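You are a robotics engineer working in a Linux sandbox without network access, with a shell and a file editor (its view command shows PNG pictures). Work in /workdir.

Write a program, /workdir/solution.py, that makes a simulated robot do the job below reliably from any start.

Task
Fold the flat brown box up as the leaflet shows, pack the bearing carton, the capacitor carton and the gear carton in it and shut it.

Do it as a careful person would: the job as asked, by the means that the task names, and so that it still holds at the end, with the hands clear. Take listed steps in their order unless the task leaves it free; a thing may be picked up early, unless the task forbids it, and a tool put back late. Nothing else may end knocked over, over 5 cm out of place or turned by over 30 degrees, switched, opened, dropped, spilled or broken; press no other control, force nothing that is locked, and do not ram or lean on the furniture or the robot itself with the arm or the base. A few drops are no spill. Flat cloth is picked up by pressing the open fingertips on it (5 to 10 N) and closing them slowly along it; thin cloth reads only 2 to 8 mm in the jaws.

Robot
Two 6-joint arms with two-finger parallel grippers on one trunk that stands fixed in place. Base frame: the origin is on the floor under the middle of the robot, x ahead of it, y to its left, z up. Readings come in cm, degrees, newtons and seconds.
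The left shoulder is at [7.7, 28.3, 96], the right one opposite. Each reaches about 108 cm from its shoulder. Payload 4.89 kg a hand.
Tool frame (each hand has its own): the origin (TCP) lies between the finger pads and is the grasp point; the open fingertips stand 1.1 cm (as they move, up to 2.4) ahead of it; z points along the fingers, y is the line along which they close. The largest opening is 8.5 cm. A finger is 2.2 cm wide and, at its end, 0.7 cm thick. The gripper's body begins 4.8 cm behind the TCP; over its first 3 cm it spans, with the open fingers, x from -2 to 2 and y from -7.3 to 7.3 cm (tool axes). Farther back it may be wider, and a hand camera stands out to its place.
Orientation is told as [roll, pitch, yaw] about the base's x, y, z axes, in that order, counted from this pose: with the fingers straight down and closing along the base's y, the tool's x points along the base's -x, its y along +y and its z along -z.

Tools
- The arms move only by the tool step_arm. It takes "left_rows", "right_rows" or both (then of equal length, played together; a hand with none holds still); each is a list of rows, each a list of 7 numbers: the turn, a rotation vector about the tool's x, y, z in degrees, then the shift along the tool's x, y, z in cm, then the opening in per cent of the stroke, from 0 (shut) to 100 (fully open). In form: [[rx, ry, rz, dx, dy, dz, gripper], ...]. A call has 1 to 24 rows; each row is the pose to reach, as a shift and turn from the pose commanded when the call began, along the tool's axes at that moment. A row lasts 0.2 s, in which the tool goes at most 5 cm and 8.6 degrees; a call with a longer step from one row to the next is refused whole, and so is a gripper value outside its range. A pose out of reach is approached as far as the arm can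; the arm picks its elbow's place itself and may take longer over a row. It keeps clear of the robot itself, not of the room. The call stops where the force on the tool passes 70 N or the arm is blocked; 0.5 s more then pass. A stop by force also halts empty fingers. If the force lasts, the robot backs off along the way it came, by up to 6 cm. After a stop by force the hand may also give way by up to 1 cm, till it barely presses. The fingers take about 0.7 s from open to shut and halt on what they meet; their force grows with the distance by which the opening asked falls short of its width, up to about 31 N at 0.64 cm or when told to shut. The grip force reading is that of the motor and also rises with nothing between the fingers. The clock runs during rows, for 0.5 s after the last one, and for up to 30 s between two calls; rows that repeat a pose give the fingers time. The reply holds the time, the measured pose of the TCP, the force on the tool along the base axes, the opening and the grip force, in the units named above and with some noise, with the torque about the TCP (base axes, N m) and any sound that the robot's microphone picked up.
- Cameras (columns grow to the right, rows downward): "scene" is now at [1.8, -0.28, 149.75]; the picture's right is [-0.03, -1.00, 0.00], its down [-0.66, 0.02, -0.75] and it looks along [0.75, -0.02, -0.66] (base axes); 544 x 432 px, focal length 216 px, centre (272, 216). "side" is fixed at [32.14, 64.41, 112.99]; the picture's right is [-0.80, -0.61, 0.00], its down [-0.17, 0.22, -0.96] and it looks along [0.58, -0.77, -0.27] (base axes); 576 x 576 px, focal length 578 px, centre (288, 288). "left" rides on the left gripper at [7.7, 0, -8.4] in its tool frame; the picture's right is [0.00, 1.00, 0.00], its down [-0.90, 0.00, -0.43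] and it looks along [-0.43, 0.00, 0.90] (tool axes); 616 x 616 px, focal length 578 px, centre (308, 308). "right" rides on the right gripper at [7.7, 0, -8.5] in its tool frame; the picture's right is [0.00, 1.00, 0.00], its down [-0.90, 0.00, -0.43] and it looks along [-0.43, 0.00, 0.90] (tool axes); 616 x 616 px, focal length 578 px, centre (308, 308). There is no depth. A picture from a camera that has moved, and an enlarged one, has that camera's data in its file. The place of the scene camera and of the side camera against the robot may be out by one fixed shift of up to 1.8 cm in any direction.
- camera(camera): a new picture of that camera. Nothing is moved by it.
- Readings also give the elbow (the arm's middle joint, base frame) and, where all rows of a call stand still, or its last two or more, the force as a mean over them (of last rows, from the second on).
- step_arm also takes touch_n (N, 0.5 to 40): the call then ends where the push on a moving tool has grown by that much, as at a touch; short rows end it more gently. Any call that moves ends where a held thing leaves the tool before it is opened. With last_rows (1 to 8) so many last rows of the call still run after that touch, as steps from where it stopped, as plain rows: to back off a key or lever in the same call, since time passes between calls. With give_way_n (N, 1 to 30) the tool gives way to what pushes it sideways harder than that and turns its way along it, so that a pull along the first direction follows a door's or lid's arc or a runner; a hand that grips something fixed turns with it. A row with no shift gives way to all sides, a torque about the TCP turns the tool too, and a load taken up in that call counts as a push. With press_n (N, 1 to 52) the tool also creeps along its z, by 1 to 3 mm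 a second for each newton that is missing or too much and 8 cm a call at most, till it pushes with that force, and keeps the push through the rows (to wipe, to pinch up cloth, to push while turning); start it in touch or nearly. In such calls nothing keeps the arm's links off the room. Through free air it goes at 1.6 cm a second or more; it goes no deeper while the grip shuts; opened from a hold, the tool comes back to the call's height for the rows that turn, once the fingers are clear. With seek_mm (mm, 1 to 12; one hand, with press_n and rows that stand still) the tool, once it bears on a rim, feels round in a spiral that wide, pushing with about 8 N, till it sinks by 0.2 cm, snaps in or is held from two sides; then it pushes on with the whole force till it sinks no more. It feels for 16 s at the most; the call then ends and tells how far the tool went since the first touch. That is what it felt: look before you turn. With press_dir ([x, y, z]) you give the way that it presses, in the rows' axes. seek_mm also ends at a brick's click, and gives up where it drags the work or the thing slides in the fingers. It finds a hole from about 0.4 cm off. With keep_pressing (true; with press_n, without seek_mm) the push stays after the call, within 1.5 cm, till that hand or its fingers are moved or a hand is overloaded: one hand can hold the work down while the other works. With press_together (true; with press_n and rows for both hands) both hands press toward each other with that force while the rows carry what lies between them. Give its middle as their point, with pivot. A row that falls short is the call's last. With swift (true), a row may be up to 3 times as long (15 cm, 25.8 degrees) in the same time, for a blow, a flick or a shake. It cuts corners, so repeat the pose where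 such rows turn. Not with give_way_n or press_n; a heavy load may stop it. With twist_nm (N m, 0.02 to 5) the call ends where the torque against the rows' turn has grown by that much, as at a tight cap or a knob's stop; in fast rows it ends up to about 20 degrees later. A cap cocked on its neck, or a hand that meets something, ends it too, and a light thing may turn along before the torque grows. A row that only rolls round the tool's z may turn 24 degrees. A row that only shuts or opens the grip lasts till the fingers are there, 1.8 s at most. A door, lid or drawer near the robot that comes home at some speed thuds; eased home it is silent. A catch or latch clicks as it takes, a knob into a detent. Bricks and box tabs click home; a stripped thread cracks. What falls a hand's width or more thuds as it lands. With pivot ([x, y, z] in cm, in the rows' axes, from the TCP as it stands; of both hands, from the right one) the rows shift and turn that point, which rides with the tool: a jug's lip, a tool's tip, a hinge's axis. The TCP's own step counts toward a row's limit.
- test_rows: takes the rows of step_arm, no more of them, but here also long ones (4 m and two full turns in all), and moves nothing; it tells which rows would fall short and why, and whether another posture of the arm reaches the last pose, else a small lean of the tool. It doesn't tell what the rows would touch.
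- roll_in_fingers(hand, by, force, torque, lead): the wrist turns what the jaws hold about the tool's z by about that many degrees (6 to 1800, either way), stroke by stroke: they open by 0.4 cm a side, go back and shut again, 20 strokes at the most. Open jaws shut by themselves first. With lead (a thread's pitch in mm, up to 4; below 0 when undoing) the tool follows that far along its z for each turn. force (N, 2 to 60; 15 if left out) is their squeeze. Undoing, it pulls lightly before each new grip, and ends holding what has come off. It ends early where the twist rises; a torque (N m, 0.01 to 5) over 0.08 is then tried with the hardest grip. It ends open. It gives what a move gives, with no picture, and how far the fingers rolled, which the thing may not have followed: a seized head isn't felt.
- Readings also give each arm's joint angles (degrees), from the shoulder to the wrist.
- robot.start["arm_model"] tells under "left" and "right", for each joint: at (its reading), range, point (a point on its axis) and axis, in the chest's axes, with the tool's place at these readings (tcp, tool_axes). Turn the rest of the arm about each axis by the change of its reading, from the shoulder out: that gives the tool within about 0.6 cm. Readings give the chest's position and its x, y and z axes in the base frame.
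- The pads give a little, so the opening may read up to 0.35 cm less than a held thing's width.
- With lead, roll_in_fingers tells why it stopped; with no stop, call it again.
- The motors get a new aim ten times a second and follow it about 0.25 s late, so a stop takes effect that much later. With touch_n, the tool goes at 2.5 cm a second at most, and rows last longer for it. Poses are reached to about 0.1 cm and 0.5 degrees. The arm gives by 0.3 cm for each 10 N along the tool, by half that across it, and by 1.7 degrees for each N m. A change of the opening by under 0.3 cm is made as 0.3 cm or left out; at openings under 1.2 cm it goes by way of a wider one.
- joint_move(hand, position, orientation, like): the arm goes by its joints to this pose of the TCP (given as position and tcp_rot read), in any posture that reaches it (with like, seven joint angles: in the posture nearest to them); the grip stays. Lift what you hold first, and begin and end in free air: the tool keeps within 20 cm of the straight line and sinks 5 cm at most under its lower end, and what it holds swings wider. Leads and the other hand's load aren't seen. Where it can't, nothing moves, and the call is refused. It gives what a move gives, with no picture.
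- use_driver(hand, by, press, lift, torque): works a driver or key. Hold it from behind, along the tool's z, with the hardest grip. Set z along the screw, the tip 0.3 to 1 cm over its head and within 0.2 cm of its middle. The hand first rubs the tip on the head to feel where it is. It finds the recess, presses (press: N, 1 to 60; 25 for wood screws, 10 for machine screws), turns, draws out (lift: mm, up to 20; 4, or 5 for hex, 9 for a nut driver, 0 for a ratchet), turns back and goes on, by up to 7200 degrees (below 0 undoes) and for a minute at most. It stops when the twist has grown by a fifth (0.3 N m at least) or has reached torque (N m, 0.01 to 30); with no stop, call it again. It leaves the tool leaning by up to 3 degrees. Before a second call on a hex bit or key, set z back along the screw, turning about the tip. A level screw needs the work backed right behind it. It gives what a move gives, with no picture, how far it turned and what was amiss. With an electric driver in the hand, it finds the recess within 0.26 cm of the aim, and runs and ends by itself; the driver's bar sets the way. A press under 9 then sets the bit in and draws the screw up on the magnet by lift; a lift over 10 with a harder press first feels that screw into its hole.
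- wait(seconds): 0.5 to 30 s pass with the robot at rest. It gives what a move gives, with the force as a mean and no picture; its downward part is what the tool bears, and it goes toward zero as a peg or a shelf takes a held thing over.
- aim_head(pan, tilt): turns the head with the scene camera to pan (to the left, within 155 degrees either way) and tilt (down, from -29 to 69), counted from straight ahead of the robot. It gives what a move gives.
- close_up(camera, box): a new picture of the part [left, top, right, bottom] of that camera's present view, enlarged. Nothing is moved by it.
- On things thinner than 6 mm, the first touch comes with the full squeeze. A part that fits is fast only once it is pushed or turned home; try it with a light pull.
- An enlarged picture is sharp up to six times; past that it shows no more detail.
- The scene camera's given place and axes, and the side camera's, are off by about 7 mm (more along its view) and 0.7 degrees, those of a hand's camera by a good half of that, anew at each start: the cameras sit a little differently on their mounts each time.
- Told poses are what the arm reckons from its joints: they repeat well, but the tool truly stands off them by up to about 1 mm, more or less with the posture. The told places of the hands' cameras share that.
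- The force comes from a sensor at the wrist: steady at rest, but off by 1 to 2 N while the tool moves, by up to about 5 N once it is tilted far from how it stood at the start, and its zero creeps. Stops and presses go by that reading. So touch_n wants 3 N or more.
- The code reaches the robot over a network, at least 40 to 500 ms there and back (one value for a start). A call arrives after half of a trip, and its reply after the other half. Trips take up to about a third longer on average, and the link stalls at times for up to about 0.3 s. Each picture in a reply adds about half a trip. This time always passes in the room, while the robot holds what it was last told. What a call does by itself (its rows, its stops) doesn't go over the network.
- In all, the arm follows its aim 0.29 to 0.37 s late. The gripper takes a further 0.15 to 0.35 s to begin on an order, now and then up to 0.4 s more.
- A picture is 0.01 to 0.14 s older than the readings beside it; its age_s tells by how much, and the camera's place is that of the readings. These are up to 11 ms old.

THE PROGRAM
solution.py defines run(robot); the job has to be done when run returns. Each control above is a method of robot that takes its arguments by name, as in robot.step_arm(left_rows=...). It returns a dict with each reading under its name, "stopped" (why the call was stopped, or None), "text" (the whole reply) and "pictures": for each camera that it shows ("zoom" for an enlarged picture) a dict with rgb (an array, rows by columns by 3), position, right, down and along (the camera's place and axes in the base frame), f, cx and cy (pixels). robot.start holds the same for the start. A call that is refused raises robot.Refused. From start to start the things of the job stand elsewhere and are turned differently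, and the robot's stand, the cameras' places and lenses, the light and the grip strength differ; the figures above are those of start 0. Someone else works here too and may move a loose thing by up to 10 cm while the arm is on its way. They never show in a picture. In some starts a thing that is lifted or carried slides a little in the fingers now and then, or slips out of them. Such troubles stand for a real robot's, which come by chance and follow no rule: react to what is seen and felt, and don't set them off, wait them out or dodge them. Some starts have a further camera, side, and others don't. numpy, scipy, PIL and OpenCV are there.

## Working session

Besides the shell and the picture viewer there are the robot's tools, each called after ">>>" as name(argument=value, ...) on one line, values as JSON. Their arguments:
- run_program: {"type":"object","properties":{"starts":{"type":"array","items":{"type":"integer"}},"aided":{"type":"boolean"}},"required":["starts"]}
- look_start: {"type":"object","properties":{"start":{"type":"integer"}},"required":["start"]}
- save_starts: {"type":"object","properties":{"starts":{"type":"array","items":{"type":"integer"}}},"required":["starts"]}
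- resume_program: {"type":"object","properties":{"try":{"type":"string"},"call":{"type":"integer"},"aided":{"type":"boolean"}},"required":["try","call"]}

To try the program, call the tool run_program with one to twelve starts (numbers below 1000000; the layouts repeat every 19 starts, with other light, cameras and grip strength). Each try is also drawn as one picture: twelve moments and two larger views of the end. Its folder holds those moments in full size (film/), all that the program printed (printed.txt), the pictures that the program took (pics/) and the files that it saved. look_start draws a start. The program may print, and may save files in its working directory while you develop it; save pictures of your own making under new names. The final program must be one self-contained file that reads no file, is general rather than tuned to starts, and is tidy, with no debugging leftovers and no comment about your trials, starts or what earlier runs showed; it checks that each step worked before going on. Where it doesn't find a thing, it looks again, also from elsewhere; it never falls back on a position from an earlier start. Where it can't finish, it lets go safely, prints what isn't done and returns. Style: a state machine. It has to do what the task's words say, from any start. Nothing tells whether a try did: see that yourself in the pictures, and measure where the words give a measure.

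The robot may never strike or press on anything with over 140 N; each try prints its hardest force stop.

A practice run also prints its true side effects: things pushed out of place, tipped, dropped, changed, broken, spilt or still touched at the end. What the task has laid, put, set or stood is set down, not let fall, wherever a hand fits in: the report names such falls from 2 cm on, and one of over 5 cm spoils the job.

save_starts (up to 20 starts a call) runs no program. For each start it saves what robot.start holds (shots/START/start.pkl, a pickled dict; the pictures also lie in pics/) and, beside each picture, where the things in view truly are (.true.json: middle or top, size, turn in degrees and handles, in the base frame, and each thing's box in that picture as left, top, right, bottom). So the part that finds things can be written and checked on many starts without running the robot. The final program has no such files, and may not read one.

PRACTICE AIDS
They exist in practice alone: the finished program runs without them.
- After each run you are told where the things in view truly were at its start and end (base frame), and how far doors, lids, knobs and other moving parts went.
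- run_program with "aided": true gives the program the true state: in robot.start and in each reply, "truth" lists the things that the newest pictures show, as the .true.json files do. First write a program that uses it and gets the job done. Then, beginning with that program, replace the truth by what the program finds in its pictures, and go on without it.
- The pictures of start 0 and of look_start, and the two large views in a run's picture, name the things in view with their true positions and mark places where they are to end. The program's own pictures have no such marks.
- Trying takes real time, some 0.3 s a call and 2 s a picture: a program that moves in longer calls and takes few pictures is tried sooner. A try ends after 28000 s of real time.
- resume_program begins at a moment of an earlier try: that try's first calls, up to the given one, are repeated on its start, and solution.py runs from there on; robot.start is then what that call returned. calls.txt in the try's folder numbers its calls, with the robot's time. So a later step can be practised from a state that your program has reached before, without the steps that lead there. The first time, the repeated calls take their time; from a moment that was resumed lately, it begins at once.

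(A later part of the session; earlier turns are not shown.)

>>> run_program(starts=[5,17], aided=true)

```text
start 5: the program ran to its end; ended at 564 s after 257 calls; force stops 0; side effects: none; picture: runs/029_start5/film.png
truly, at the start (base frame, cm): flat brown box middle [55.2, -10.2, 76.1], turned 167.0 degrees; bearing carton middle [80.6, 4.3, 77.2], turned -73.0 degrees; flat brown box inside top [55.1, -10.4, 76.3], turned 167.0 degrees; capacitor carton middle [80.4, -6.8, 77.3], turned -106.0 degrees; gear carton middle [80.2, -15.3, 77.1], turned -90.0 degrees; flat brown box lid flap middle [48.5, -39.7, 76.1], turned to 0.0 degrees (shut 90.0, open 0.0); flat brown box lid middle [50.6, -30.3, 76.1], turned to -0.0 degrees (shut 90.0, open 0.0); flat brown box left lid wing middle [60.3, -32.9, 76.1], turned to 0.0 degrees (shut 90.0, open 0.0); flat brown box right lid wing middle [40.8, -28.4, 76.1], turned to 0.0 degrees (shut 90.0, open 0.0); flat brown box back wall middle [52.8, -20.5, 76.1], turned to -0.0 degrees (shut 90.0, open 0.0); flat brown box left back ear middle [63.6, -22.9, 76.1], turned to 0.0 degrees (shut 90.0, open 0.0); flat brown box inner wall middle [58.7, 5.4, 76.1], turned to 0.0 degrees (shut 90.0, open 0.0); flat brown box wall top middle [58.1, 2.8, 76.1], turned to -0.0 degrees (shut 90.0, open 0.0); flat brown box right front ear middle [46.8, 2.7, 76.1], turned to -0.0 degrees (shut 90.0, open 0.0); flat brown box right back ear middle [42.1, -18.0, 76.1], turned to 0.0 degrees (shut 90.0, open 0.0); flat brown box front wall middle [57.5, 0.1, 76.1], turned to -0.0 degrees (shut 90.0, open 0.0)
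truly, at the end (base frame, cm): flat brown box middle [54.7, 15.6, 76.2], turned -179.0 degrees; bearing carton middle [80.6, 4.3, 77.2], turned -73.0 degrees; flat brown box inside top [54.7, 15.4, 76.3], turned -179.0 degrees; capacitor carton middle [80.4, -6.8, 77.3], turned -106.0 degrees; gear carton middle [80.2, -15.3, 77.1], turned -90.0 degrees; flat brown box inner wall middle [54.6, 24.6, 82.0], turned to 40.9 degrees (shut 90.0, open 0.0); flat brown box wall top middle [54.6, 26.6, 80.3], turned to 52.1 degrees (shut 90.0, open 0.0); flat brown box lid flap middle [55.3, -14.6, 76.2], turned to 0.2 degrees (shut 90.0, open 0.0); flat brown box right front ear middle [48.8, 23.4, 78.6], turned to 88.7 degrees (shut 90.0, open 0.0); flat brown box front wall middle [54.6, 25.2, 78.1], turned to 52.2 degrees (shut 90.0, open 0.0); flat brown box left front ear middle [60.5, 23.6, 78.7], turned to 87.9 degrees (shut 90.0, open 0.0); flat brown box right lid wing middle [45.1, -5.5, 76.2], turned to 0.0 degrees (shut 90.0, open 0.0); flat brown box lid middle [55.1, -5.0, 76.1], turned to 0.0 degrees (shut 90.0, open 0.0); flat brown box right side middle [46.0, 15.4, 78.6], turned to 88.1 degrees (shut 90.0, open 0.0); new white capacitor middle [73.1, 53.7, 76.9], turned -70.0 degrees; flat brown box left lid wing middle [65.1, -5.2, 76.2], turned to 0.0 degrees (shut 90.0, open 0.0)
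truly, parts that move: flat brown box lid flap turns from 90 (shut) to 0 (open) degrees: 0 at the start, 0 to 0.2 on the way, 0.2 at the end; flat brown box lid turns from 90 (shut) to 0 (open) degrees: -0 at the start, -0.4 to -0 on the way, 0 at the end; flat brown box left lid wing turns from 90 (shut) to 0 (open) degrees: 0 at the start, 0 to 0 on the way, 0 at the end; flat brown box right lid wing turns from 90 (shut) to 0 (open) degrees: 0 at the start, 0 to 0 on the way, 0 at the end; flat brown box back wall turns from 90 (shut) to 0 (open) degrees: -0 at the start, -0 to 0.7 on the way, -0 at the end; flat brown box left back ear turns from 90 (shut) to 0 (open) degrees: 0 at the start, -21.4 to 0.1 on the way, -8.9 at the end; flat brown box inner wall turns from 90 (shut) to 0 (open) degrees: 0 at the start, 0 to 72.4 on the way, 40.9 at the end; flat brown box wall top turns from 90 (shut) to 0 (open) degrees: -0 at the start, -0 to 93.3 on the way, 52.1 at the end
 the front wall: the inner wall stands at -0 degrees.
== raise_front_wall 318.8
     look [55.1 15.9 76. ] -0.7 {} unseen []
edge t=351.1 | l tip[-0.08 18.79  0.03] e[-0.08 -0.   -0.04] F[ 1.47  2.22 -0.1 ] g0.0
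     look [55.2 15.8 76. ] -0.7 {'inner wall': 0} unseen ['inner wall']
Trouble with raising the front wall: the inner wall stands at -0 degrees.
== raise_front_wall 355.7
     look [55.1 15.3 76. ] -1.1 {'inner wall': 21} unseen []
     look [55.2 15.1 76. ] -1.1 {'front wall': 48, 'inner wall': 48} unseen []
== lock_front_wall 397.5
   NOTE 406.0 ['stopped in row 7 (left hand): the held thing left the tool; the commanded pose is now the measured one']
rolled t=411.4 | l tip[-4.72  7.46  2.84] e[ 0.27 -0.33  0.48] F[ -0.67 -11.36  11.6 ] g1.75 | r tip[ 0.15 -2.88  0.49] e[ 0.24 -0.1  -0.16] F[ 0.45 -2.91 25.28] g0.0
Trouble with locking the front wall: the front wall is not in the jaws.
== lock_front_wall 411.4
     look [55.1 15.4 76. ] -0.1 {'front wall': 51, 'inner wall': 90, 'near front ear': 89, 'far front ear': 89} unseen []
rolled t=448.5 | l tip[-4.95  7.36  2.87] e[ 0.04 -0.36  0.51] F[ -0.08 -10.11  12.92] g1.65 | r tip[ 0.21 -3.08  0.47] e[ 0.2  -0.09 -0.16] F[-0.08 -3.56 25.71] g0.0
Trouble with locking the front wall: the front wall is not in the jaws.
== lock_front_wall 448.5
     look [55.  15.3 76. ] 0.0 {'front wall': 52, 'inner wall': 92} unseen []
rolled t=483.4 | l tip[-4.99  7.37  2.83] e[-0.   -0.36  0.47] F[  0.96 -10.94  10.33] g1.68 | r tip[ 0.24 -3.05  0.5 ] e[ 0.22 -0.07 -0.14] F[ 0.57 -3.28 24.44] g0.0
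Trouble with locking the front wall: the front wall is not in the jaws.
== lock_front_wall 483.4
     look [54.9 15.5 76. ] 0.0 {'front wall': 52, 'inner wall': 92} unseen []
rolled t=520.1 | l tip[-5.    7.29  2.73] e[-0.01 -0.43  0.37] F[  0.9  -11.2   10.64] g1.72 | r tip[ 0.22 -3.07  0.49] e[ 0.21 -0.09 -0.15] F[ 0.22 -3.08 25.59] g0.0
Trouble with locking the front wall: the front wall is not in the jaws.
== lock_front_wall 520.1
     look [54.8 15.5 76. ] 0.4 {'front wall': 52, 'inner wall': 92} unseen []
rolled t=555.9 | l tip[-4.84  7.32  2.81] e[ 0.14 -0.41  0.45] F[ -0.14 -10.63  10.46] g1.65 | r tip[ 0.23 -3.11  0.49] e[ 0.22 -0.13 -0.14] F[ 0.34 -3.06 26.23] g0.0
Trouble with locking the front wall: the front wall is not in the jaws.
Not done: locking the front wall, turning in the back ears, folding the lid's flap and wings, raising the back wall, packing the cartons, shutting the lid, taking the hands away.

start 17: the program ran to its end; ended at 786 s after 355 calls; force stops 0; side effects: none; picture: runs/029_start17/film.png
truly, at the start (base frame, cm): flat brown box middle [78.0, 9.4, 76.1], turned -178.0 degrees; bearing carton middle [100.4, 15.0, 77.2], turned -76.0 degrees; flat brown box inside top [78.0, 9.2, 76.3], turned -178.0 degrees; capacitor carton middle [97.8, 7.3, 77.3], turned -109.0 degrees; gear carton middle [100.7, -3.8, 77.1], turned -71.0 degrees; flat brown box right lid wing middle [68.6, -11.9, 76.1], turned to 0.0 degrees (shut 90.0, open 0.0); flat brown box right front ear middle [66.6, 19.7, 76.1], turned to -0.0 degrees (shut 90.0, open 0.0); flat brown box right back ear middle [67.3, -1.5, 76.1], turned to 0.0 degrees (shut 90.0, open 0.0); flat brown box lid flap middle [79.0, -20.9, 76.1], turned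 to 0.0 degrees (shut 90.0, open 0.0); flat brown box lid middle [78.7, -11.3, 76.1], turned to 0.0 degrees (shut 90.0, open 0.0); flat brown box right side middle [67.0, 9.0, 76.1], turned to 0.0 degrees (shut 90.0, open 0.0); flat brown box inner wall middle [77.5, 25.4, 76.1], turned to 0.0 degrees (shut 90.0, open 0.0); flat brown box wall top middle [77.6, 22.7, 76.1], turned to -0.0 degrees (shut 90.0, open 0.0); flat brown box front wall middle [77.7, 19.9, 76.1], turned to -0.0 degrees (shut 90.0, open 0.0); flat brown box back wall middle [78.4, -1.2, 76.1], turned to -0.0 degrees (shut 90.0, open 0.0)
truly, at the end (base frame, cm): flat brown box middle [73.3, 13.8, 76.1], turned 179.0 degrees; bearing carton middle [100.4, 15.0, 77.2], turned -76.0 degrees; flat brown box inside top [73.3, 13.6, 76.3], turned 179.0 degrees; capacitor carton middle [97.8, 7.3, 77.3], turned -109.0 degrees; gear carton middle [100.7, -3.8, 77.1], turned -71.0 degrees; flat brown box lid flap middle [72.9, -10.3, 90.2], turned to 57.7 degrees (shut 90.0, open 0.0); flat brown box inner wall middle [73.4, 23.6, 81.2], turned to 65.4 degrees (shut 90.0, open 0.0); flat brown box wall top middle [73.5, 25.6, 79.6], turned to 41.8 degrees (shut 90.0, open 0.0); flat brown box right front ear middle [67.6, 21.8, 78.6], turned to 87.1 degrees (shut 90.0, open 0.0); flat brown box front wall middle [73.5, 23.7, 77.7], turned to 40.8 degrees (shut 90.0, open 0.0); flat brown box left front ear middle [79.3, 21.6, 78.7], turned to 87.1 degrees (shut 90.0, open 0.0); flat brown box right lid wing middle [64.8, -3.3, 85.4], turned to 89.4 degrees (shut 90.0, open 0.0); flat brown box lid middle [73.0, -4.3, 83.7], turned to -1.2 degrees (shut 90.0, open 0.0); flat brown box right side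 middle [64.6, 13.9, 78.6], turned to 88.9 degrees (shut 90.0, open 0.0); flat brown box left lid wing middle [81.2, -3.6, 85.4], turned to 89.1 degrees (shut 90.0, open 0.0); test block lid middle [97.2, 40.0, 79.0], turned to -0.0 degrees (shut 0.0, open 100.0)
truly, parts that move: flat brown box right lid wing turns from 90 (shut) to 0 (open) degrees: 0 at the start, 0 to 158.7 on the way, 89.4 at the end; flat brown box right front ear turns from 90 (shut) to 0 (open) degrees: -0 at the start, -33.6 to 163.8 on the way, 87.1 at the end; flat brown box right back ear turns from 90 (shut) to 0 (open) degrees: 0 at the start, -33.6 to 165.8 on the way, 91.7 at the end; flat brown box lid flap turns from 90 (shut) to 0 (open) degrees: 0 at the start, -0.1 to 109.5 on the way, 57.7 at the end; flat brown box lid turns from 90 (shut) to 0 (open) degrees: 0 at the start, -2.8 to 0.8 on the way, -1.2 at the end; flat brown box right side turns from 90 (shut) to 0 (open) degrees: 0 at the start, 0 to 147.9 on the way, 88.9 at the end; flat brown box inner wall turns from 90 (shut) to 0 (open) degrees: 0 at the start, 0 to 110.3 on the way, 65.4 at the end; flat brown box wall top turns from 90 (shut) to 0 (open) degrees: -0 at the start, -0 to 73.8 on the way, 41.8 at the end
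 -1.9  0.6] g0.0
     look [72.7 14.6 76. ] 0.0 {'flap': 20} unseen []
swept t=521.9 | r tip[ -0.15 -28.22   2.66] e[-0.14 -0.12 -0.01] F[-0.9  -3.54 -1.06] g0.0
     look [72.8 14.7 76. ] 0.1 {'flap': 58} unseen []
edge t=539.3 | r tip[-13.29 -19.38  -0.01] e[-0.    0.02  0.04] F[-3.2 -0.6 -1. ] g0.0
     look [73.  14.7 76. ] 0.6 {'near wing': 20} unseen []
swept t=558.0 | r tip[ -6.79 -22.96   1.23] e[-0.01  0.04  0.15] F[-3.46 -1.28  2.61] g0.0
     look [72.9 14.7 76. ] 1.1 {'near wing': 91} unseen []
edge t=575.8 | r tip[ 13.19 -19.4    0.04] e[0.   0.   0.05] F[ 1.29 -0.52 -0.4 ] g0.0
     look [72.8 14.6 76. ] 0.0 {'far wing': 18} unseen []
swept t=594.5 | r tip[  6.8  -22.97   1.34] e[0.04 0.02 0.26] F[ 0.54 -1.4   3.49] g0.0
     look [72.8 14.6 76. ] -0.1 {'far wing': 89} unseen []
== raise_back_wall 599.3
     look [72.9 14.5 76. ] -0.1 {'front wall': 43, 'inner wall': 125, 'back wall': 0, 'lid': -1, 'near side': 91, 'far side': 91} unseen ['back wall']
Trouble with raising the back wall: the back wall stands at -0 degrees.
== raise_back_wall 629.7
     look [72.9 14.5 76. ] 0.0 {'inner wall': 107, 'back wall': 32, 'far side': 87} unseen []
     look [73.  14.3 76. ] 0.0 {'front wall': 35, 'inner wall': 128, 'back wall': 32, 'lid': -2, 'near side': 91, 'far side': 91} unseen ['back wall']
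Trouble with raising the back wall: the back wall stands at 32 degrees.
== raise_back_wall 668.2
     look [73.  14.3 76. ] 0.0 {'front wall': 41, 'inner wall': 107, 'near side': 89, 'far side': 87} unseen []
     look [73.2 14.1 76. ] 0.1 {'front wall': 35, 'inner wall': 128, 'back wall': 32, 'lid': -2, 'near side': 91, 'far side': 91} unseen ['back wall']
Trouble with raising the back wall: the back wall stands at 32 degrees.
== raise_back_wall 705.2
     look [73.2 14.1 76. ] 0.0 {'inner wall': 107, 'near side': 89, 'far side': 87} unseen []
     look [73.2 13.9 76. ] -0.5 {'inner wall': 128, 'back wall': 32, 'lid': -1, 'near side': 91, 'far side': 91} unseen ['back wall']
Trouble with raising the back wall: the back wall stands at 32 degrees.
== raise_back_wall 743.8
     look [73.2 13.9 76. ] -0.4 {'inner wall': 107, 'near side': 89, 'far side': 87} unseen []
     look [73.3 13.8 76. ] -1.1 {'inner wall': 128, 'back wall': 32, 'lid': -1, 'near side': 91, 'far side': 91} unseen ['back wall']
Trouble with raising the back wall: the back wall stands at 32 degrees.
Not done: raising the back wall, packing the cartons, shutting the lid, taking the hands away.
```

```bash
cd /workdir && cut -c1-215 runs/029_start5/printed.txt | head -42; echo; cut -c1-215 runs/029_start17/printed.txt | head -52; ls runs/029_start5
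```

```text
== survey 0.0
== place_blank 13.7
     look [ 55.2 -10.2  76. ] -12.7 {} unseen []
bench t=24.1 | l tip[-0.01 20.57 -0.03] e[-0.02 -0.02  0.  ] F[-0.29 -0.07 -0.2 ] g0.0 | r tip[  0.04 -34.69   0.06] e[0.04 0.01 0.  ] F[0.98 0.22 0.2 ] g0.0
[np.float64(75.97), np.float64(76.06)]
squeezed t=27.0 | l tip[ 0.01 19.11  0.08] e[-0.   -0.    0.03] F[-0.75  0.14 -0.5 ] g0.0 | r tip[ -0.05 -33.24   0.1 ] e[-0.05  0.    0.05] F[0.59 0.13 0.1 ] g0.0
carried t=31.1 | l tip[-11.12  43.9    0.06] e[-0.02  0.03  0.01] F[-0.28 -1.5   3.2 ] g0.0 | r tip[ 0.32 -7.12  0.11] e[-0.04 -0.03  0.06] F[ 1.03 -3.66  3.2 ] g0.0
     look [56.9 15.6 76. ] -4.7 {} unseen []
Trouble with laying the blank ready: the blank slipped on the way.
== place_blank 35.1
     look [56.9 15.6 76. ] -4.7 {} unseen []
     look [56.9 15.6 76. ] -4.7 {} unseen []
bench t=51.9 | l tip[ 0.02 20.59  0.01] e[ 0.02 -0.    0.01] F[-0.76  0.74 -0.2 ] g0.0 | r tip[ -0.02 -34.77   0.1 ] e[-0.03 -0.07  0.  ] F[ 0.72 -0.24  0.2 ] g0.0
[np.float64(76.0), np.float64(76.10000000000001)]
squeezed t=54.8 | l tip[-0.01 19.12  0.11] e[-0.01  0.    0.06] F[ 0.02 -0.2   0.1 ] g0.0 | r tip[ -0.   -33.31   0.08] e[-0.   -0.    0.03] F[ 0.84 -0.43  0.  ] g0.0
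carried t=58.8 | l tip[-4.44 19.18  0.06] e[0.02 0.02 0.01] F[ 0.26  0.52 -0.3 ] g0.0 | r tip[ -0.23 -33.1    0.1 ] e[-0.01 -0.11  0.05] F[ 1.05 -0.62  2.6 ] g0.0
     look [56.9 15.6 76. ] -4.7 {} unseen []
Trouble with laying the blank ready: the blank slipped on the way.
== place_blank 62.8
     look [56.9 15.6 76. ] -4.7 {} unseen []
     look [56.9 15.6 76. ] -4.7 {} unseen []
bench t=79.9 | l tip[ 0.02 20.64  0.01] e[0.02 0.05 0.  ] F[ 0.17  0.41 -0.5 ] g0.0 | r tip[ -0.07 -34.74   0.09] e[-0.07 -0.03  0.  ] F[ 0.43 -0.37 -0.1 ] g0.0
[np.float64(76.01), np.float64(76.09)]
squeezed t=82.5 | l tip[-0.01 19.22  0.01] e[-0.01  0.   -0.04] F[ 0.13  0.81 -0.6 ] g0.0 | r tip[ -0.06 -33.36   0.09] e[-0.06 -0.    0.04] F[ 0.37  0.33 -0.7 ] g0.0
carried t=86.6 | l tip[-4.43 19.25  0.07] e[ 0.04 -0.01  0.02] F[-0.06  0.8  -0.7 ] g0.0 | r tip[ -0.24 -33.     0.08] e[-0.02  0.02  0.03] F[ 0.82 -0.23 -0.2 ] g0.0
     look [56.9 15.6 76. ] -4.7 {} unseen []
Trouble with laying the blank ready: the blank slipped on the way.
== place_blank 90.6
     look [56.9 15.6 76. ] -4.7 {} unseen []
     look [56.9 15.6 76. ] -4.7 {} unseen []
bench t=107.7 | l tip[ 0.   20.59  0.02] e[ 0.01 -0.    0.  ] F[-0.12  0.29 -0.2 ] g0.0 | r tip[ -0.06 -34.68   0.08] e[-0.06  0.02  0.  ] F[ 0.63 -0.35  0.3 ] g0.0
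[np.float64(76.02), np.float64(76.08)]
squeezed t=112.2 | l tip[-0.   18.7   0.19] e[ 0.   -0.    0.14] F[-0.16  0.79  2.9 ] g0.0 | r tip[ -0.06 -32.86   0.06] e[-0.06 -0.    0.01] F[ 0.48 -0.96 -0.7 ] g0.0
carried t=116.3 | l tip[-4.32 18.75  0.22] e[0. 0. 0.] F[ 2.17 -0.73  4.2 ] g0.0 | r tip[ -0.27 -32.48   0.1 ] e[-0.    0.05  0.05] F[0.3  0.02 0.3 ] g0.0
     look [55.  16.4 76. ] -0.6 {} unseen []
== fold_sides 120.2
edge t=143.6 | l tip[-14.61   0.83  -0.21] e[ 0.   -0.15 -0.16] F[-0.6   0.29 -0.3 ] g0.0
     look [55.5 16.4 76. ] -1.7 {'near side': 18} unseen []
swept t=184.1 | l tip[-6.97  1.04  2.07] e[-0.22  0.05  0.24] F[-9.92  1.71  7.74] g0.0
     look [55.5 16.4 76. ] -1.7 {'near side': 88, 'near front ear': -15, 'near back ear': -15} unseen []
edge t=201.8 | l tip[14.46  1.14  0.05] e[-0.    0.15  0.03] F[1.07 1.13 0.3 ] g0.0
     look [55.2 16.4 76. ] -1.1 {'far side': 19} unseen []

== survey 0.0
== place_blank 14.0
     look [78.   9.4 76. ] 1.7 {} unseen []
bench t=25.9 | l tip[-0.   20.62  0.05] e[-0.    0.02  0.01] F[-0.71 -0.18  0.2 ] g0.0 | r tip[ -0.01 -34.7   -0.03] e[-0.   -0.01  0.  ] F[-0.3  -0.09  1.3 ] g0.0
[np.float64(76.04), np.float64(75.97)]
squeezed t=30.6 | l tip[ 0.  18.8  0.1] e[ 0.   -0.    0.05] F[-0.45  1.61 -0.4 ] g0.0 | r tip[ -0.02 -32.9    0.03] e[-0.02  0.   -0.02] F[ 0.04 -1.8   0.  ] g0.0
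carried t=34.8 | l tip[-4.89 25.51  0.13] e[0.01 0.01 0.08] F[-0.11  2.9   0.1 ] g0.0 | r tip[ -6.51 -26.11   0.06] e[-0.   -0.05  0.01] F[ 0.19 -3.51 -0.1 ] g0.0
     look [72.3 15.9 76. ] 0.0 {} unseen []
== fold_sides 39.8
edge t=65.2 | l tip[-14.43   0.81  -0.08] e[ 0.   -0.18 -0.03] F[-0.4  0.   0.4] g0.0
     look [72.8 15.9 76. ] -0.6 {'near side': 18} unseen []
swept t=105.9 | l tip[-6.93  0.84  2.03] e[-0.19 -0.16  0.2 ] F[-10.15   0.45   8.81] g0.0
     look [72.9 15.9 76. ] -1.1 {'near side': 88, 'near front ear': -17, 'near back ear': -17} unseen []
edge t=123.2 | l tip[14.5   0.94  0.2 ] e[-0.   -0.05  0.08] F[1.4  0.13 0.6 ] g0.0
     look [72.5 15.9 76. ] -0.1 {'far side': 19} unseen []
swept t=163.7 | l tip[7.01 0.97 2.28] e[ 0.23 -0.02  0.45] F[7.22 0.46 7.74] g0.0
     look [72.5 15.9 76. ] -0.0 {'far side': 87, 'far front ear': -12, 'far back ear': -12} unseen []
== fold_front_ears 168.5
     look [72.6 15.9 76. ] -0.1 {'near side': 89, 'near front ear': 91} unseen []
     look [72.5 15.9 76. ] 0.0 {'far side': 87, 'far front ear': 91} unseen []
== raise_front_wall 222.3
edge t=234.3 | l tip[ 0.09 18.89  0.09] e[ 0.08  0.   -0.03] F[-0.4  1.7  0.1] g0.0
     look [72.5 15.8 76. ] -0.1 {'inner wall': 0} unseen ['inner wall']
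Trouble with raising the front wall: the inner wall stands at 0 degrees.
== raise_front_wall 239.0
     look [72.4 15.3 76. ] 0.0 {'inner wall': 21} unseen []
     look [72.5 15.1 76. ] -0.0 {'front wall': 48, 'inner wall': 50} unseen []
== lock_front_wall 281.1
rolled t=296.0 | l tip[-4.8   7.55  2.76] e[ 0.18 -0.19  0.41] F[-2.37 -1.   11.14] g0.95 | r tip[ 0.16 -3.18  0.36] e[ 0.24 -0.39 -0.11] F[  0.81 -11.04  24.68] g0.0
pressed t=309.9 | l tip[-4.73  7.58  2.71] e[ 0.25 -0.16  0.36] F[1.79 1.25 0.29] g0.92 | r tip[5.65 7.73 5.5 ] e[ 0.14 -0.29 -0.37] F[-3.88 -7.15 22.16] g0.0
pressed t=312.3 | l tip[-4.7   7.64  2.7 ] e[ 0.27 -0.09  0.35] F[3.37 3.22 0.29] g0.95 | r tip[5.75 7.64 5.25] e[ 0.24 -0.39 -0.63] F[ -5.85 -12.77  38.65] g0.0
pressed t=314.6 | l tip[-4.7   7.66  2.69] e[ 0.27 -0.06  0.34] F[3.93 4.54 0.35] g1.0 | r tip[5.82 7.57 5.09] e[ 0.3  -0.47 -0.8 ] F[ -6.37 -15.67  47.63] g0.0
     look [72.6 14.8 76. ] 0.0 {'front wall': 90, 'inner wall': 179} unseen []
== fold_back_ears 321.5
     look [72.6 14.7 76. ] 0.0 {'far side': 88, 'far back ear': 91} unseen []
     look [72.6 14.7 76. ] 0.0 {'near side': 88, 'near back ear': 92} unseen []
== fold_lid_edges 368.2
Trouble with folding the lid's flap and wings: a panel's edge is not where it was seen.
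== fold_lid_edges 392.9
     look [72.6 14.1 76. ] 0.0 {'front wall': 52, 'inner wall': 107, 'flap': 0} unseen []
edge t=428.3 | r tip[ -0.09 -32.72   0.21] e[-0.09 -0.    0.19] F[0.4 1.4 3.3] g0.0
     look [72.6 14.1 76. ] 0.0 {'flap': 0} unseen []
Trouble with folding the lid's flap and wings: the flap stands at -0 degrees.
== fold_lid_edges 433.2
     look [72.6 14.3 76. ] 0.0 {} unseen []
edge t=467.9 | r tip[ -0.12 -32.7    0.22] e[-0.12  0.    0.2 ] F[0.2 0.1 2.8] g0.0
     look [72.7 14.3 76. ] 0.0 {'flap': 0} unseen []
Trouble with folding the lid's flap and wings: the flap stands at -0 degrees.
== fold_lid_edges 472.8
     look [72.7 14.5 76. ] 0.0 {} unseen []
edge t=506.9 | r tip[ -0.16 -32.85  -0.03] e[-0.15 -0.   -0.03] F[-2.3 -1.9  0.6] g0.0
     look [72.7 14.6 76. ] 0.0 {'flap': 20} unseen []
calls.txt
film
film.png
looks.pkl
pics
printed.txt
solution.py
```

```bash
cd /workdir/dev; ls -la; cat core.py
```

```text
total 144
drwxr-xr-x 3 agent agent  4096 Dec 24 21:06 .
drwxr-xr-x 8 agent agent  4096 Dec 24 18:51 ..
-rw-r--r-- 1 agent agent 11175 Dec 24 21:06 core.py
-rw-r--r-- 1 agent agent   531 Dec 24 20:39 d1.py
-rw-r--r-- 1 agent agent  1531 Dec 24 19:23 d2.py
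-rw-r--r-- 1 agent agent  3444 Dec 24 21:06 devarms.py
-rw-r--r-- 1 agent agent  3536 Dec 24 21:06 deveyes.py
-rw-r--r-- 1 agent agent   749 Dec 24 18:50 e1.py
-rw-r--r-- 1 agent agent   786 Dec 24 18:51 e2.py
-rw-r--r-- 1 agent agent   780 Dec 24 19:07 e3.py
-rw-r--r-- 1 agent agent  1380 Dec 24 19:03 e4.py
-rw-r--r-- 1 agent agent  1522 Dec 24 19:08 e5.py
-rw-r--r-- 1 agent agent 13669 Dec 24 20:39 fold.py
-rw-r--r-- 1 agent agent 25568 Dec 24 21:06 job.py
-rwxr-xr-x 1 agent agent   203 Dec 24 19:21 last.sh
-rw-r--r-- 1 agent agent  3919 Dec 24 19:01 lib.py
-rwxr-xr-x 1 agent agent   105 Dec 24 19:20 mk.sh
-rw-r--r-- 1 agent agent  5549 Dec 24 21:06 model.py
-rw-r--r-- 1 agent agent   669 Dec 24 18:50 mont.py
drwxr-xr-x 2 agent agent  4096 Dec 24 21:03 old
-rw-r--r-- 1 agent agent  2848 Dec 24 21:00 plan.py
-rw-r--r-- 1 agent agent  1164 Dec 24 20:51 reach.py
-rw-r--r-- 1 agent agent   713 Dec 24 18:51 rect.py
"""Folds the flat mailer box, packs three cartons in it and shuts it.

Box frame: the origin is on the bench under the middle of the box's floor, u runs across the
blank (away from the robot), v along it (from the lid to the front wall), z up. Lengths in cm.
"""
from contextlib import suppress

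import numpy as np
import cv2
from scipy.optimize import least_squares
from scipy.spatial.transform import Rotation

HANDS = LEFT, RIGHT = "left", "right"
STROKE = 8.5
U, V, Z = np.eye(3)


class Trouble(Exception):
    """A step did not work and cannot be made good."""


# ---------------------------------------------------------------- geometry

def vec(*values):
    return np.array(values, float)


def unit(a):
    return a / np.linalg.norm(a)


def turn(axis, degrees):
    return Rotation.from_rotvec(np.radians(degrees) * unit(axis)).as_matrix()


def sin(degrees):
    return np.sin(np.radians(degrees))


def cos(degrees):
    return np.cos(np.radians(degrees))


def steps(first, last, size):
    return np.linspace(first, last, int(np.ceil(abs(last - first) / size)) + 1)


UPRIGHT = np.diag([-1.0, 1.0, -1.0])  # tool axes with the fingers straight down


def attitude(yaw=0.0, lean=0.0, toward=V):
    """Tool axes: fingers down, turned by yaw, then the wrist leant toward a level direction."""
    return turn(np.cross(Z, toward), lean) @ turn(Z, yaw) @ UPRIGHT


def tip_reach(gap):
    """How far the fingertips stand ahead of the TCP at this opening."""
    return float(np.interp(gap, [0, 2.5, 4, 5.1, 6.5, 7.5, 8.5], [2.33, 2.32, 2.18, 1.99, 1.68, 1.38, 1.02]))


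class Pose:
    """A place and axes, and for a hand the opening of its fingers."""

    def __init__(self, place, axes, gap=0.0):
        self.place, self.axes, self.gap = np.array(place, float), axes, gap

    def __matmul__(self, other):
        if isinstance(other, Pose):
            return Pose(self @ other.place, self.axes @ other.axes, other.gap)
        return np.asarray(other) @ self.axes.T + self.place

    def inverse(self):
        return Pose(-self.axes.T @ self.place, self.axes.T)

    def moved(self, shift):
        return Pose(self.place + shift, self.axes, self.gap)

    def drawn_back(self, by):
        return self.moved(-by * self.axes[:, 2])

    def opened(self, gap):
        return Pose(self.place, self.axes, gap)

    def toward(self, goal, count):
        """So many poses in even steps from this one to goal."""
        spin = Rotation.from_matrix(self.axes.T @ goal.axes).as_rotvec()
        return [Pose(self.place + share * (goal.place - self.place),
                     self.axes @ Rotation.from_rotvec(share * spin).as_matrix(), goal.gap)
                for share in np.arange(1, count + 1) / count]

    def angle_to(self, other):
        return np.degrees(Rotation.from_matrix(self.axes.T @ other.axes).magnitude())

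    @property
    def yaw(self):
        return np.degrees(np.arctan2(self.axes[1, 0], self.axes[0, 0]))

    @property
    def tip(self):
        return self @ vec(0, 0, tip_reach(self.gap))


ORIGIN = Pose(vec(0, 0, 0), np.eye(3))


def level_pose(x, y, z, yaw):
    return Pose([x, y, z], turn(Z, yaw))


def tip_at(point, axes, gap=0.0, finger=0):
    """The hand's pose that brings the middle of the fingertips, or one pad's end, to a point."""
    return Pose(point - axes @ vec(0, finger * gap / 2, tip_reach(gap)), axes, gap)


def tip_against(point, axes, push):
    """The pose in which the shut fingers' leading corner, seen along push, is at a point."""
    along = axes.T @ push
    corner = np.clip(along[:2] / 0.15, -1, 1) * vec(1.05, 0.6)
    return tip_at(point - axes[:, :2] @ corner, axes)


# ---------------------------------------------------------------- arms

WRIST = 24.2  # from the TCP back to the middle of the wrist


class Arms:
    """Moves the hands through poses in the base frame and keeps track of what was commanded."""

    def __init__(self, robot):
        self.robot = robot
        self.reading = robot.start
        self.model = robot.start["arm_model"]
        self.chest = Pose(robot.start["chest position"], np.array(robot.start["chest axes"]).T)
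        self.aim = {hand: self.measured(hand) for hand in HANDS}

    def measured(self, hand):
        axes = Rotation.from_euler("xyz", self.reading[hand + "_tcp_rot"], degrees=True).as_matrix()
        gap = min(STROKE, self.reading[hand + "_finger_gap"])
        return Pose(self.reading[hand + "_position"], axes @ UPRIGHT, gap)

    def joint_angles(self, hand):
        return np.array(self.reading[hand + "_joint angles"])

    def chain(self, hand, angles):
        """A point and the direction of each joint's axis, and the tool's pose, at these joint angles."""
        model, pose, joints, axes = self.model[hand], self.chest, [], []
        for at, point, axis, angle in zip(model["at"], np.array(model["point"]), np.array(model["axis"]), angles):
            joints.append(pose @ point)
            axes.append(pose.axes @ axis)
            if axis.any():
                spin = turn(axis, angle - at)
                pose = pose @ Pose(point - spin @ point, spin)
        return np.array(joints), np.array(axes), pose @ Pose(model["tcp"], np.array(model["tool_axes"]).T)

    def posture(self, hand, goal):
        """Joint angles that reach the goal with the elbow still a little bent, or None."""
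        low, high = np.array(self.model[hand]["range"]).T
        low[3] += 11
        angles = self.joint_angles(hand)
        for _ in range(30):
            joints, axes, tool = self.chain(hand, angles)
            miss = np.append(goal.place - tool.place, 20 * Rotation.from_matrix(goal.axes @ tool.axes.T).as_rotvec())
            if np.linalg.norm(miss) < 0.05:
                return angles
            rates = np.hstack([np.cross(axes, tool.place - joints), 20 * axes]).T
            step = np.degrees(np.linalg.lstsq(rates, miss, rcond=None)[0])
            angles = np.clip(angles + step * min(1, 15 / np.abs(step).max()), low, high)
        return None

    def balls(self, hand, angles, gap):
        """The arm's outline as balls, one row of x, y, z and radius for each."""
        joints, _, tool = self.chain(hand, angles)
        balls = [(tool @ vec(0, side * (gap / 2 + out), z), radius) for side in (-1, 1)
                 for out, z, radius in ((0.3, 1.3, 1.3), (0.5, -0.7, 1.4), (1.3, -3, 2.0))]
        balls += [(tool @ vec(0, side * 5, -6.3), 2.3) for side in (-1, 1)]
        balls += [(tool @ vec(0, 0, z), 4.3) for z in (-8, -12, -16, -20, -24, -27)]
        balls += [(tool @ vec(8.2, 0, -9.6), 2.2), (tool @ vec(5.5, 0, -13), 1.5)]
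        wrist = tool @ vec(0, 0, -WRIST)
        for start, end, radius in ((wrist, wrist + 1.3 * (joints[5] - wrist), 4.3), (joints[5], joints[4], 4.3),
                                   (joints[4], joints[3], 5.0), (joints[3], joints[1], 7.0)):
            balls += [(point, radius) for point in np.linspace(start, end, int(np.linalg.norm(end - start) / 3) + 2)]
        return np.array([[*point, radius] for point, radius in balls])

    def _path(self, hand, poses, pace, swing):
        path, last = [], self.aim[hand]
        for pose in poses:
            rows = max(np.linalg.norm(pose.place - last.place) / pace, last.angle_to(pose) / swing, 0.01)
            path += last.toward(pose, int(np.ceil(rows)))
            last = pose
        return path

    def _rows(self, hand, path):
        back = self.aim[hand].inverse()
        rows = []
        for pose in path:
            step = back @ pose
            spin = Rotation.from_matrix(step.axes).as_rotvec(degrees=True)
            rows.append([*spin.tolist(), *step.place.tolist(), float(np.clip(100 * pose.gap / STROKE, 0, 100))])
        return rows

    def _stopped_at(self, hand, path):
        """After a stop the commanded pose lies on the path, as far along as the tool got."""
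        here = self.measured(hand)
        best, least = here.opened(self.aim[hand].gap), 0.5
        for start, end in zip([self.aim[hand]] + path, path):
            line = end.place - start.place
            share = np.clip((here.place - start.place) @ line / max(line @ line, 1e-9), 0, 1)
            place = start.place + share * line
            if np.linalg.norm(place - here.place) < least:
                spin = Rotation.from_matrix(start.axes.T @ end.axes).as_rotvec()
                best = Pose(place, start.axes @ Rotation.from_rotvec(spin * share).as_matrix(), end.gap)
                least = np.linalg.norm(place - here.place)
        return best

    def move(self, plans, pace=3.5, swing=8.0, **options):
        """Plays a list of poses for each hand in plans. Tells why it was stopped, or None."""
        paths = {hand: self._path(hand, poses, pace, swing) for hand, poses in plans.items()}
        count = max(map(len, paths.values()))
        for path in paths.values():
            path += [path[-1]] * (count - len(path))
        size = int(np.ceil(count / np.ceil(count / 24)))
        for first in range(0, count, size):
            parts = {hand: path[first:first + size] for hand, path in paths.items()}
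            rows = {hand + "_rows": self._rows(hand, part) for hand, part in parts.items()}
            self.reading = self.robot.step_arm(**rows, **options)
            stopped = self.reading["stopped"]
            self.note(plans, options)  #DEV
            for hand, part in parts.items():
                self.aim[hand] = self._stopped_at(hand, part) if stopped else part[-1]
            if stopped:
                return stopped
        return None

    def go(self, hand, *poses, **options):
        stopped = self.move({hand: list(poses)}, **options)
        if stopped:
            raise Trouble(f"the {hand} arm was stopped ({stopped})")

    def fly(self, plans, **options):
        """Moves one hand or both to poses in free air, where the readings tell what is commanded."""
        stopped = self.move(plans, **options)
        if stopped:
            raise Trouble(f"the arms were stopped ({stopped})")
        for hand in plans:
            here, aim = self.measured(hand), self.aim[hand]
            self.aim[hand] = Pose(here.place if np.linalg.norm(here.place - aim.place) > 0.2 else aim.place,
                                  here.axes if here.angle_to(aim) > 0.7 else aim.axes, aim.gap)

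    def feel(self, hand, shift, force=3.0, pace=0.12):
        """Moves by shift at the most, until the hand meets something. Tells whether it did."""
        return bool(self.move({hand: [self.aim[hand].moved(shift)]}, pace=pace, touch_n=force))

    def press(self, hand, force, *poses):
        """Presses straight down, on the spot or through the poses, and goes on pressing after the call."""
        aim = self.aim[hand]
        self.go(hand, *(poses or [aim] * 8), pace=0.6, swing=3.0, press_n=force, keep_pressing=True,
                press_dir=(-aim.axes.T @ Z).tolist())

    def grip(self, hand, gap):
        """Sets the opening and tells how wide the fingers then stand."""
        self.move({hand: [self.aim[hand].opened(gap)]})
        return self.measured(hand).gap

    def wait(self, seconds):
        self.reading = self.robot.wait(seconds=seconds)
```

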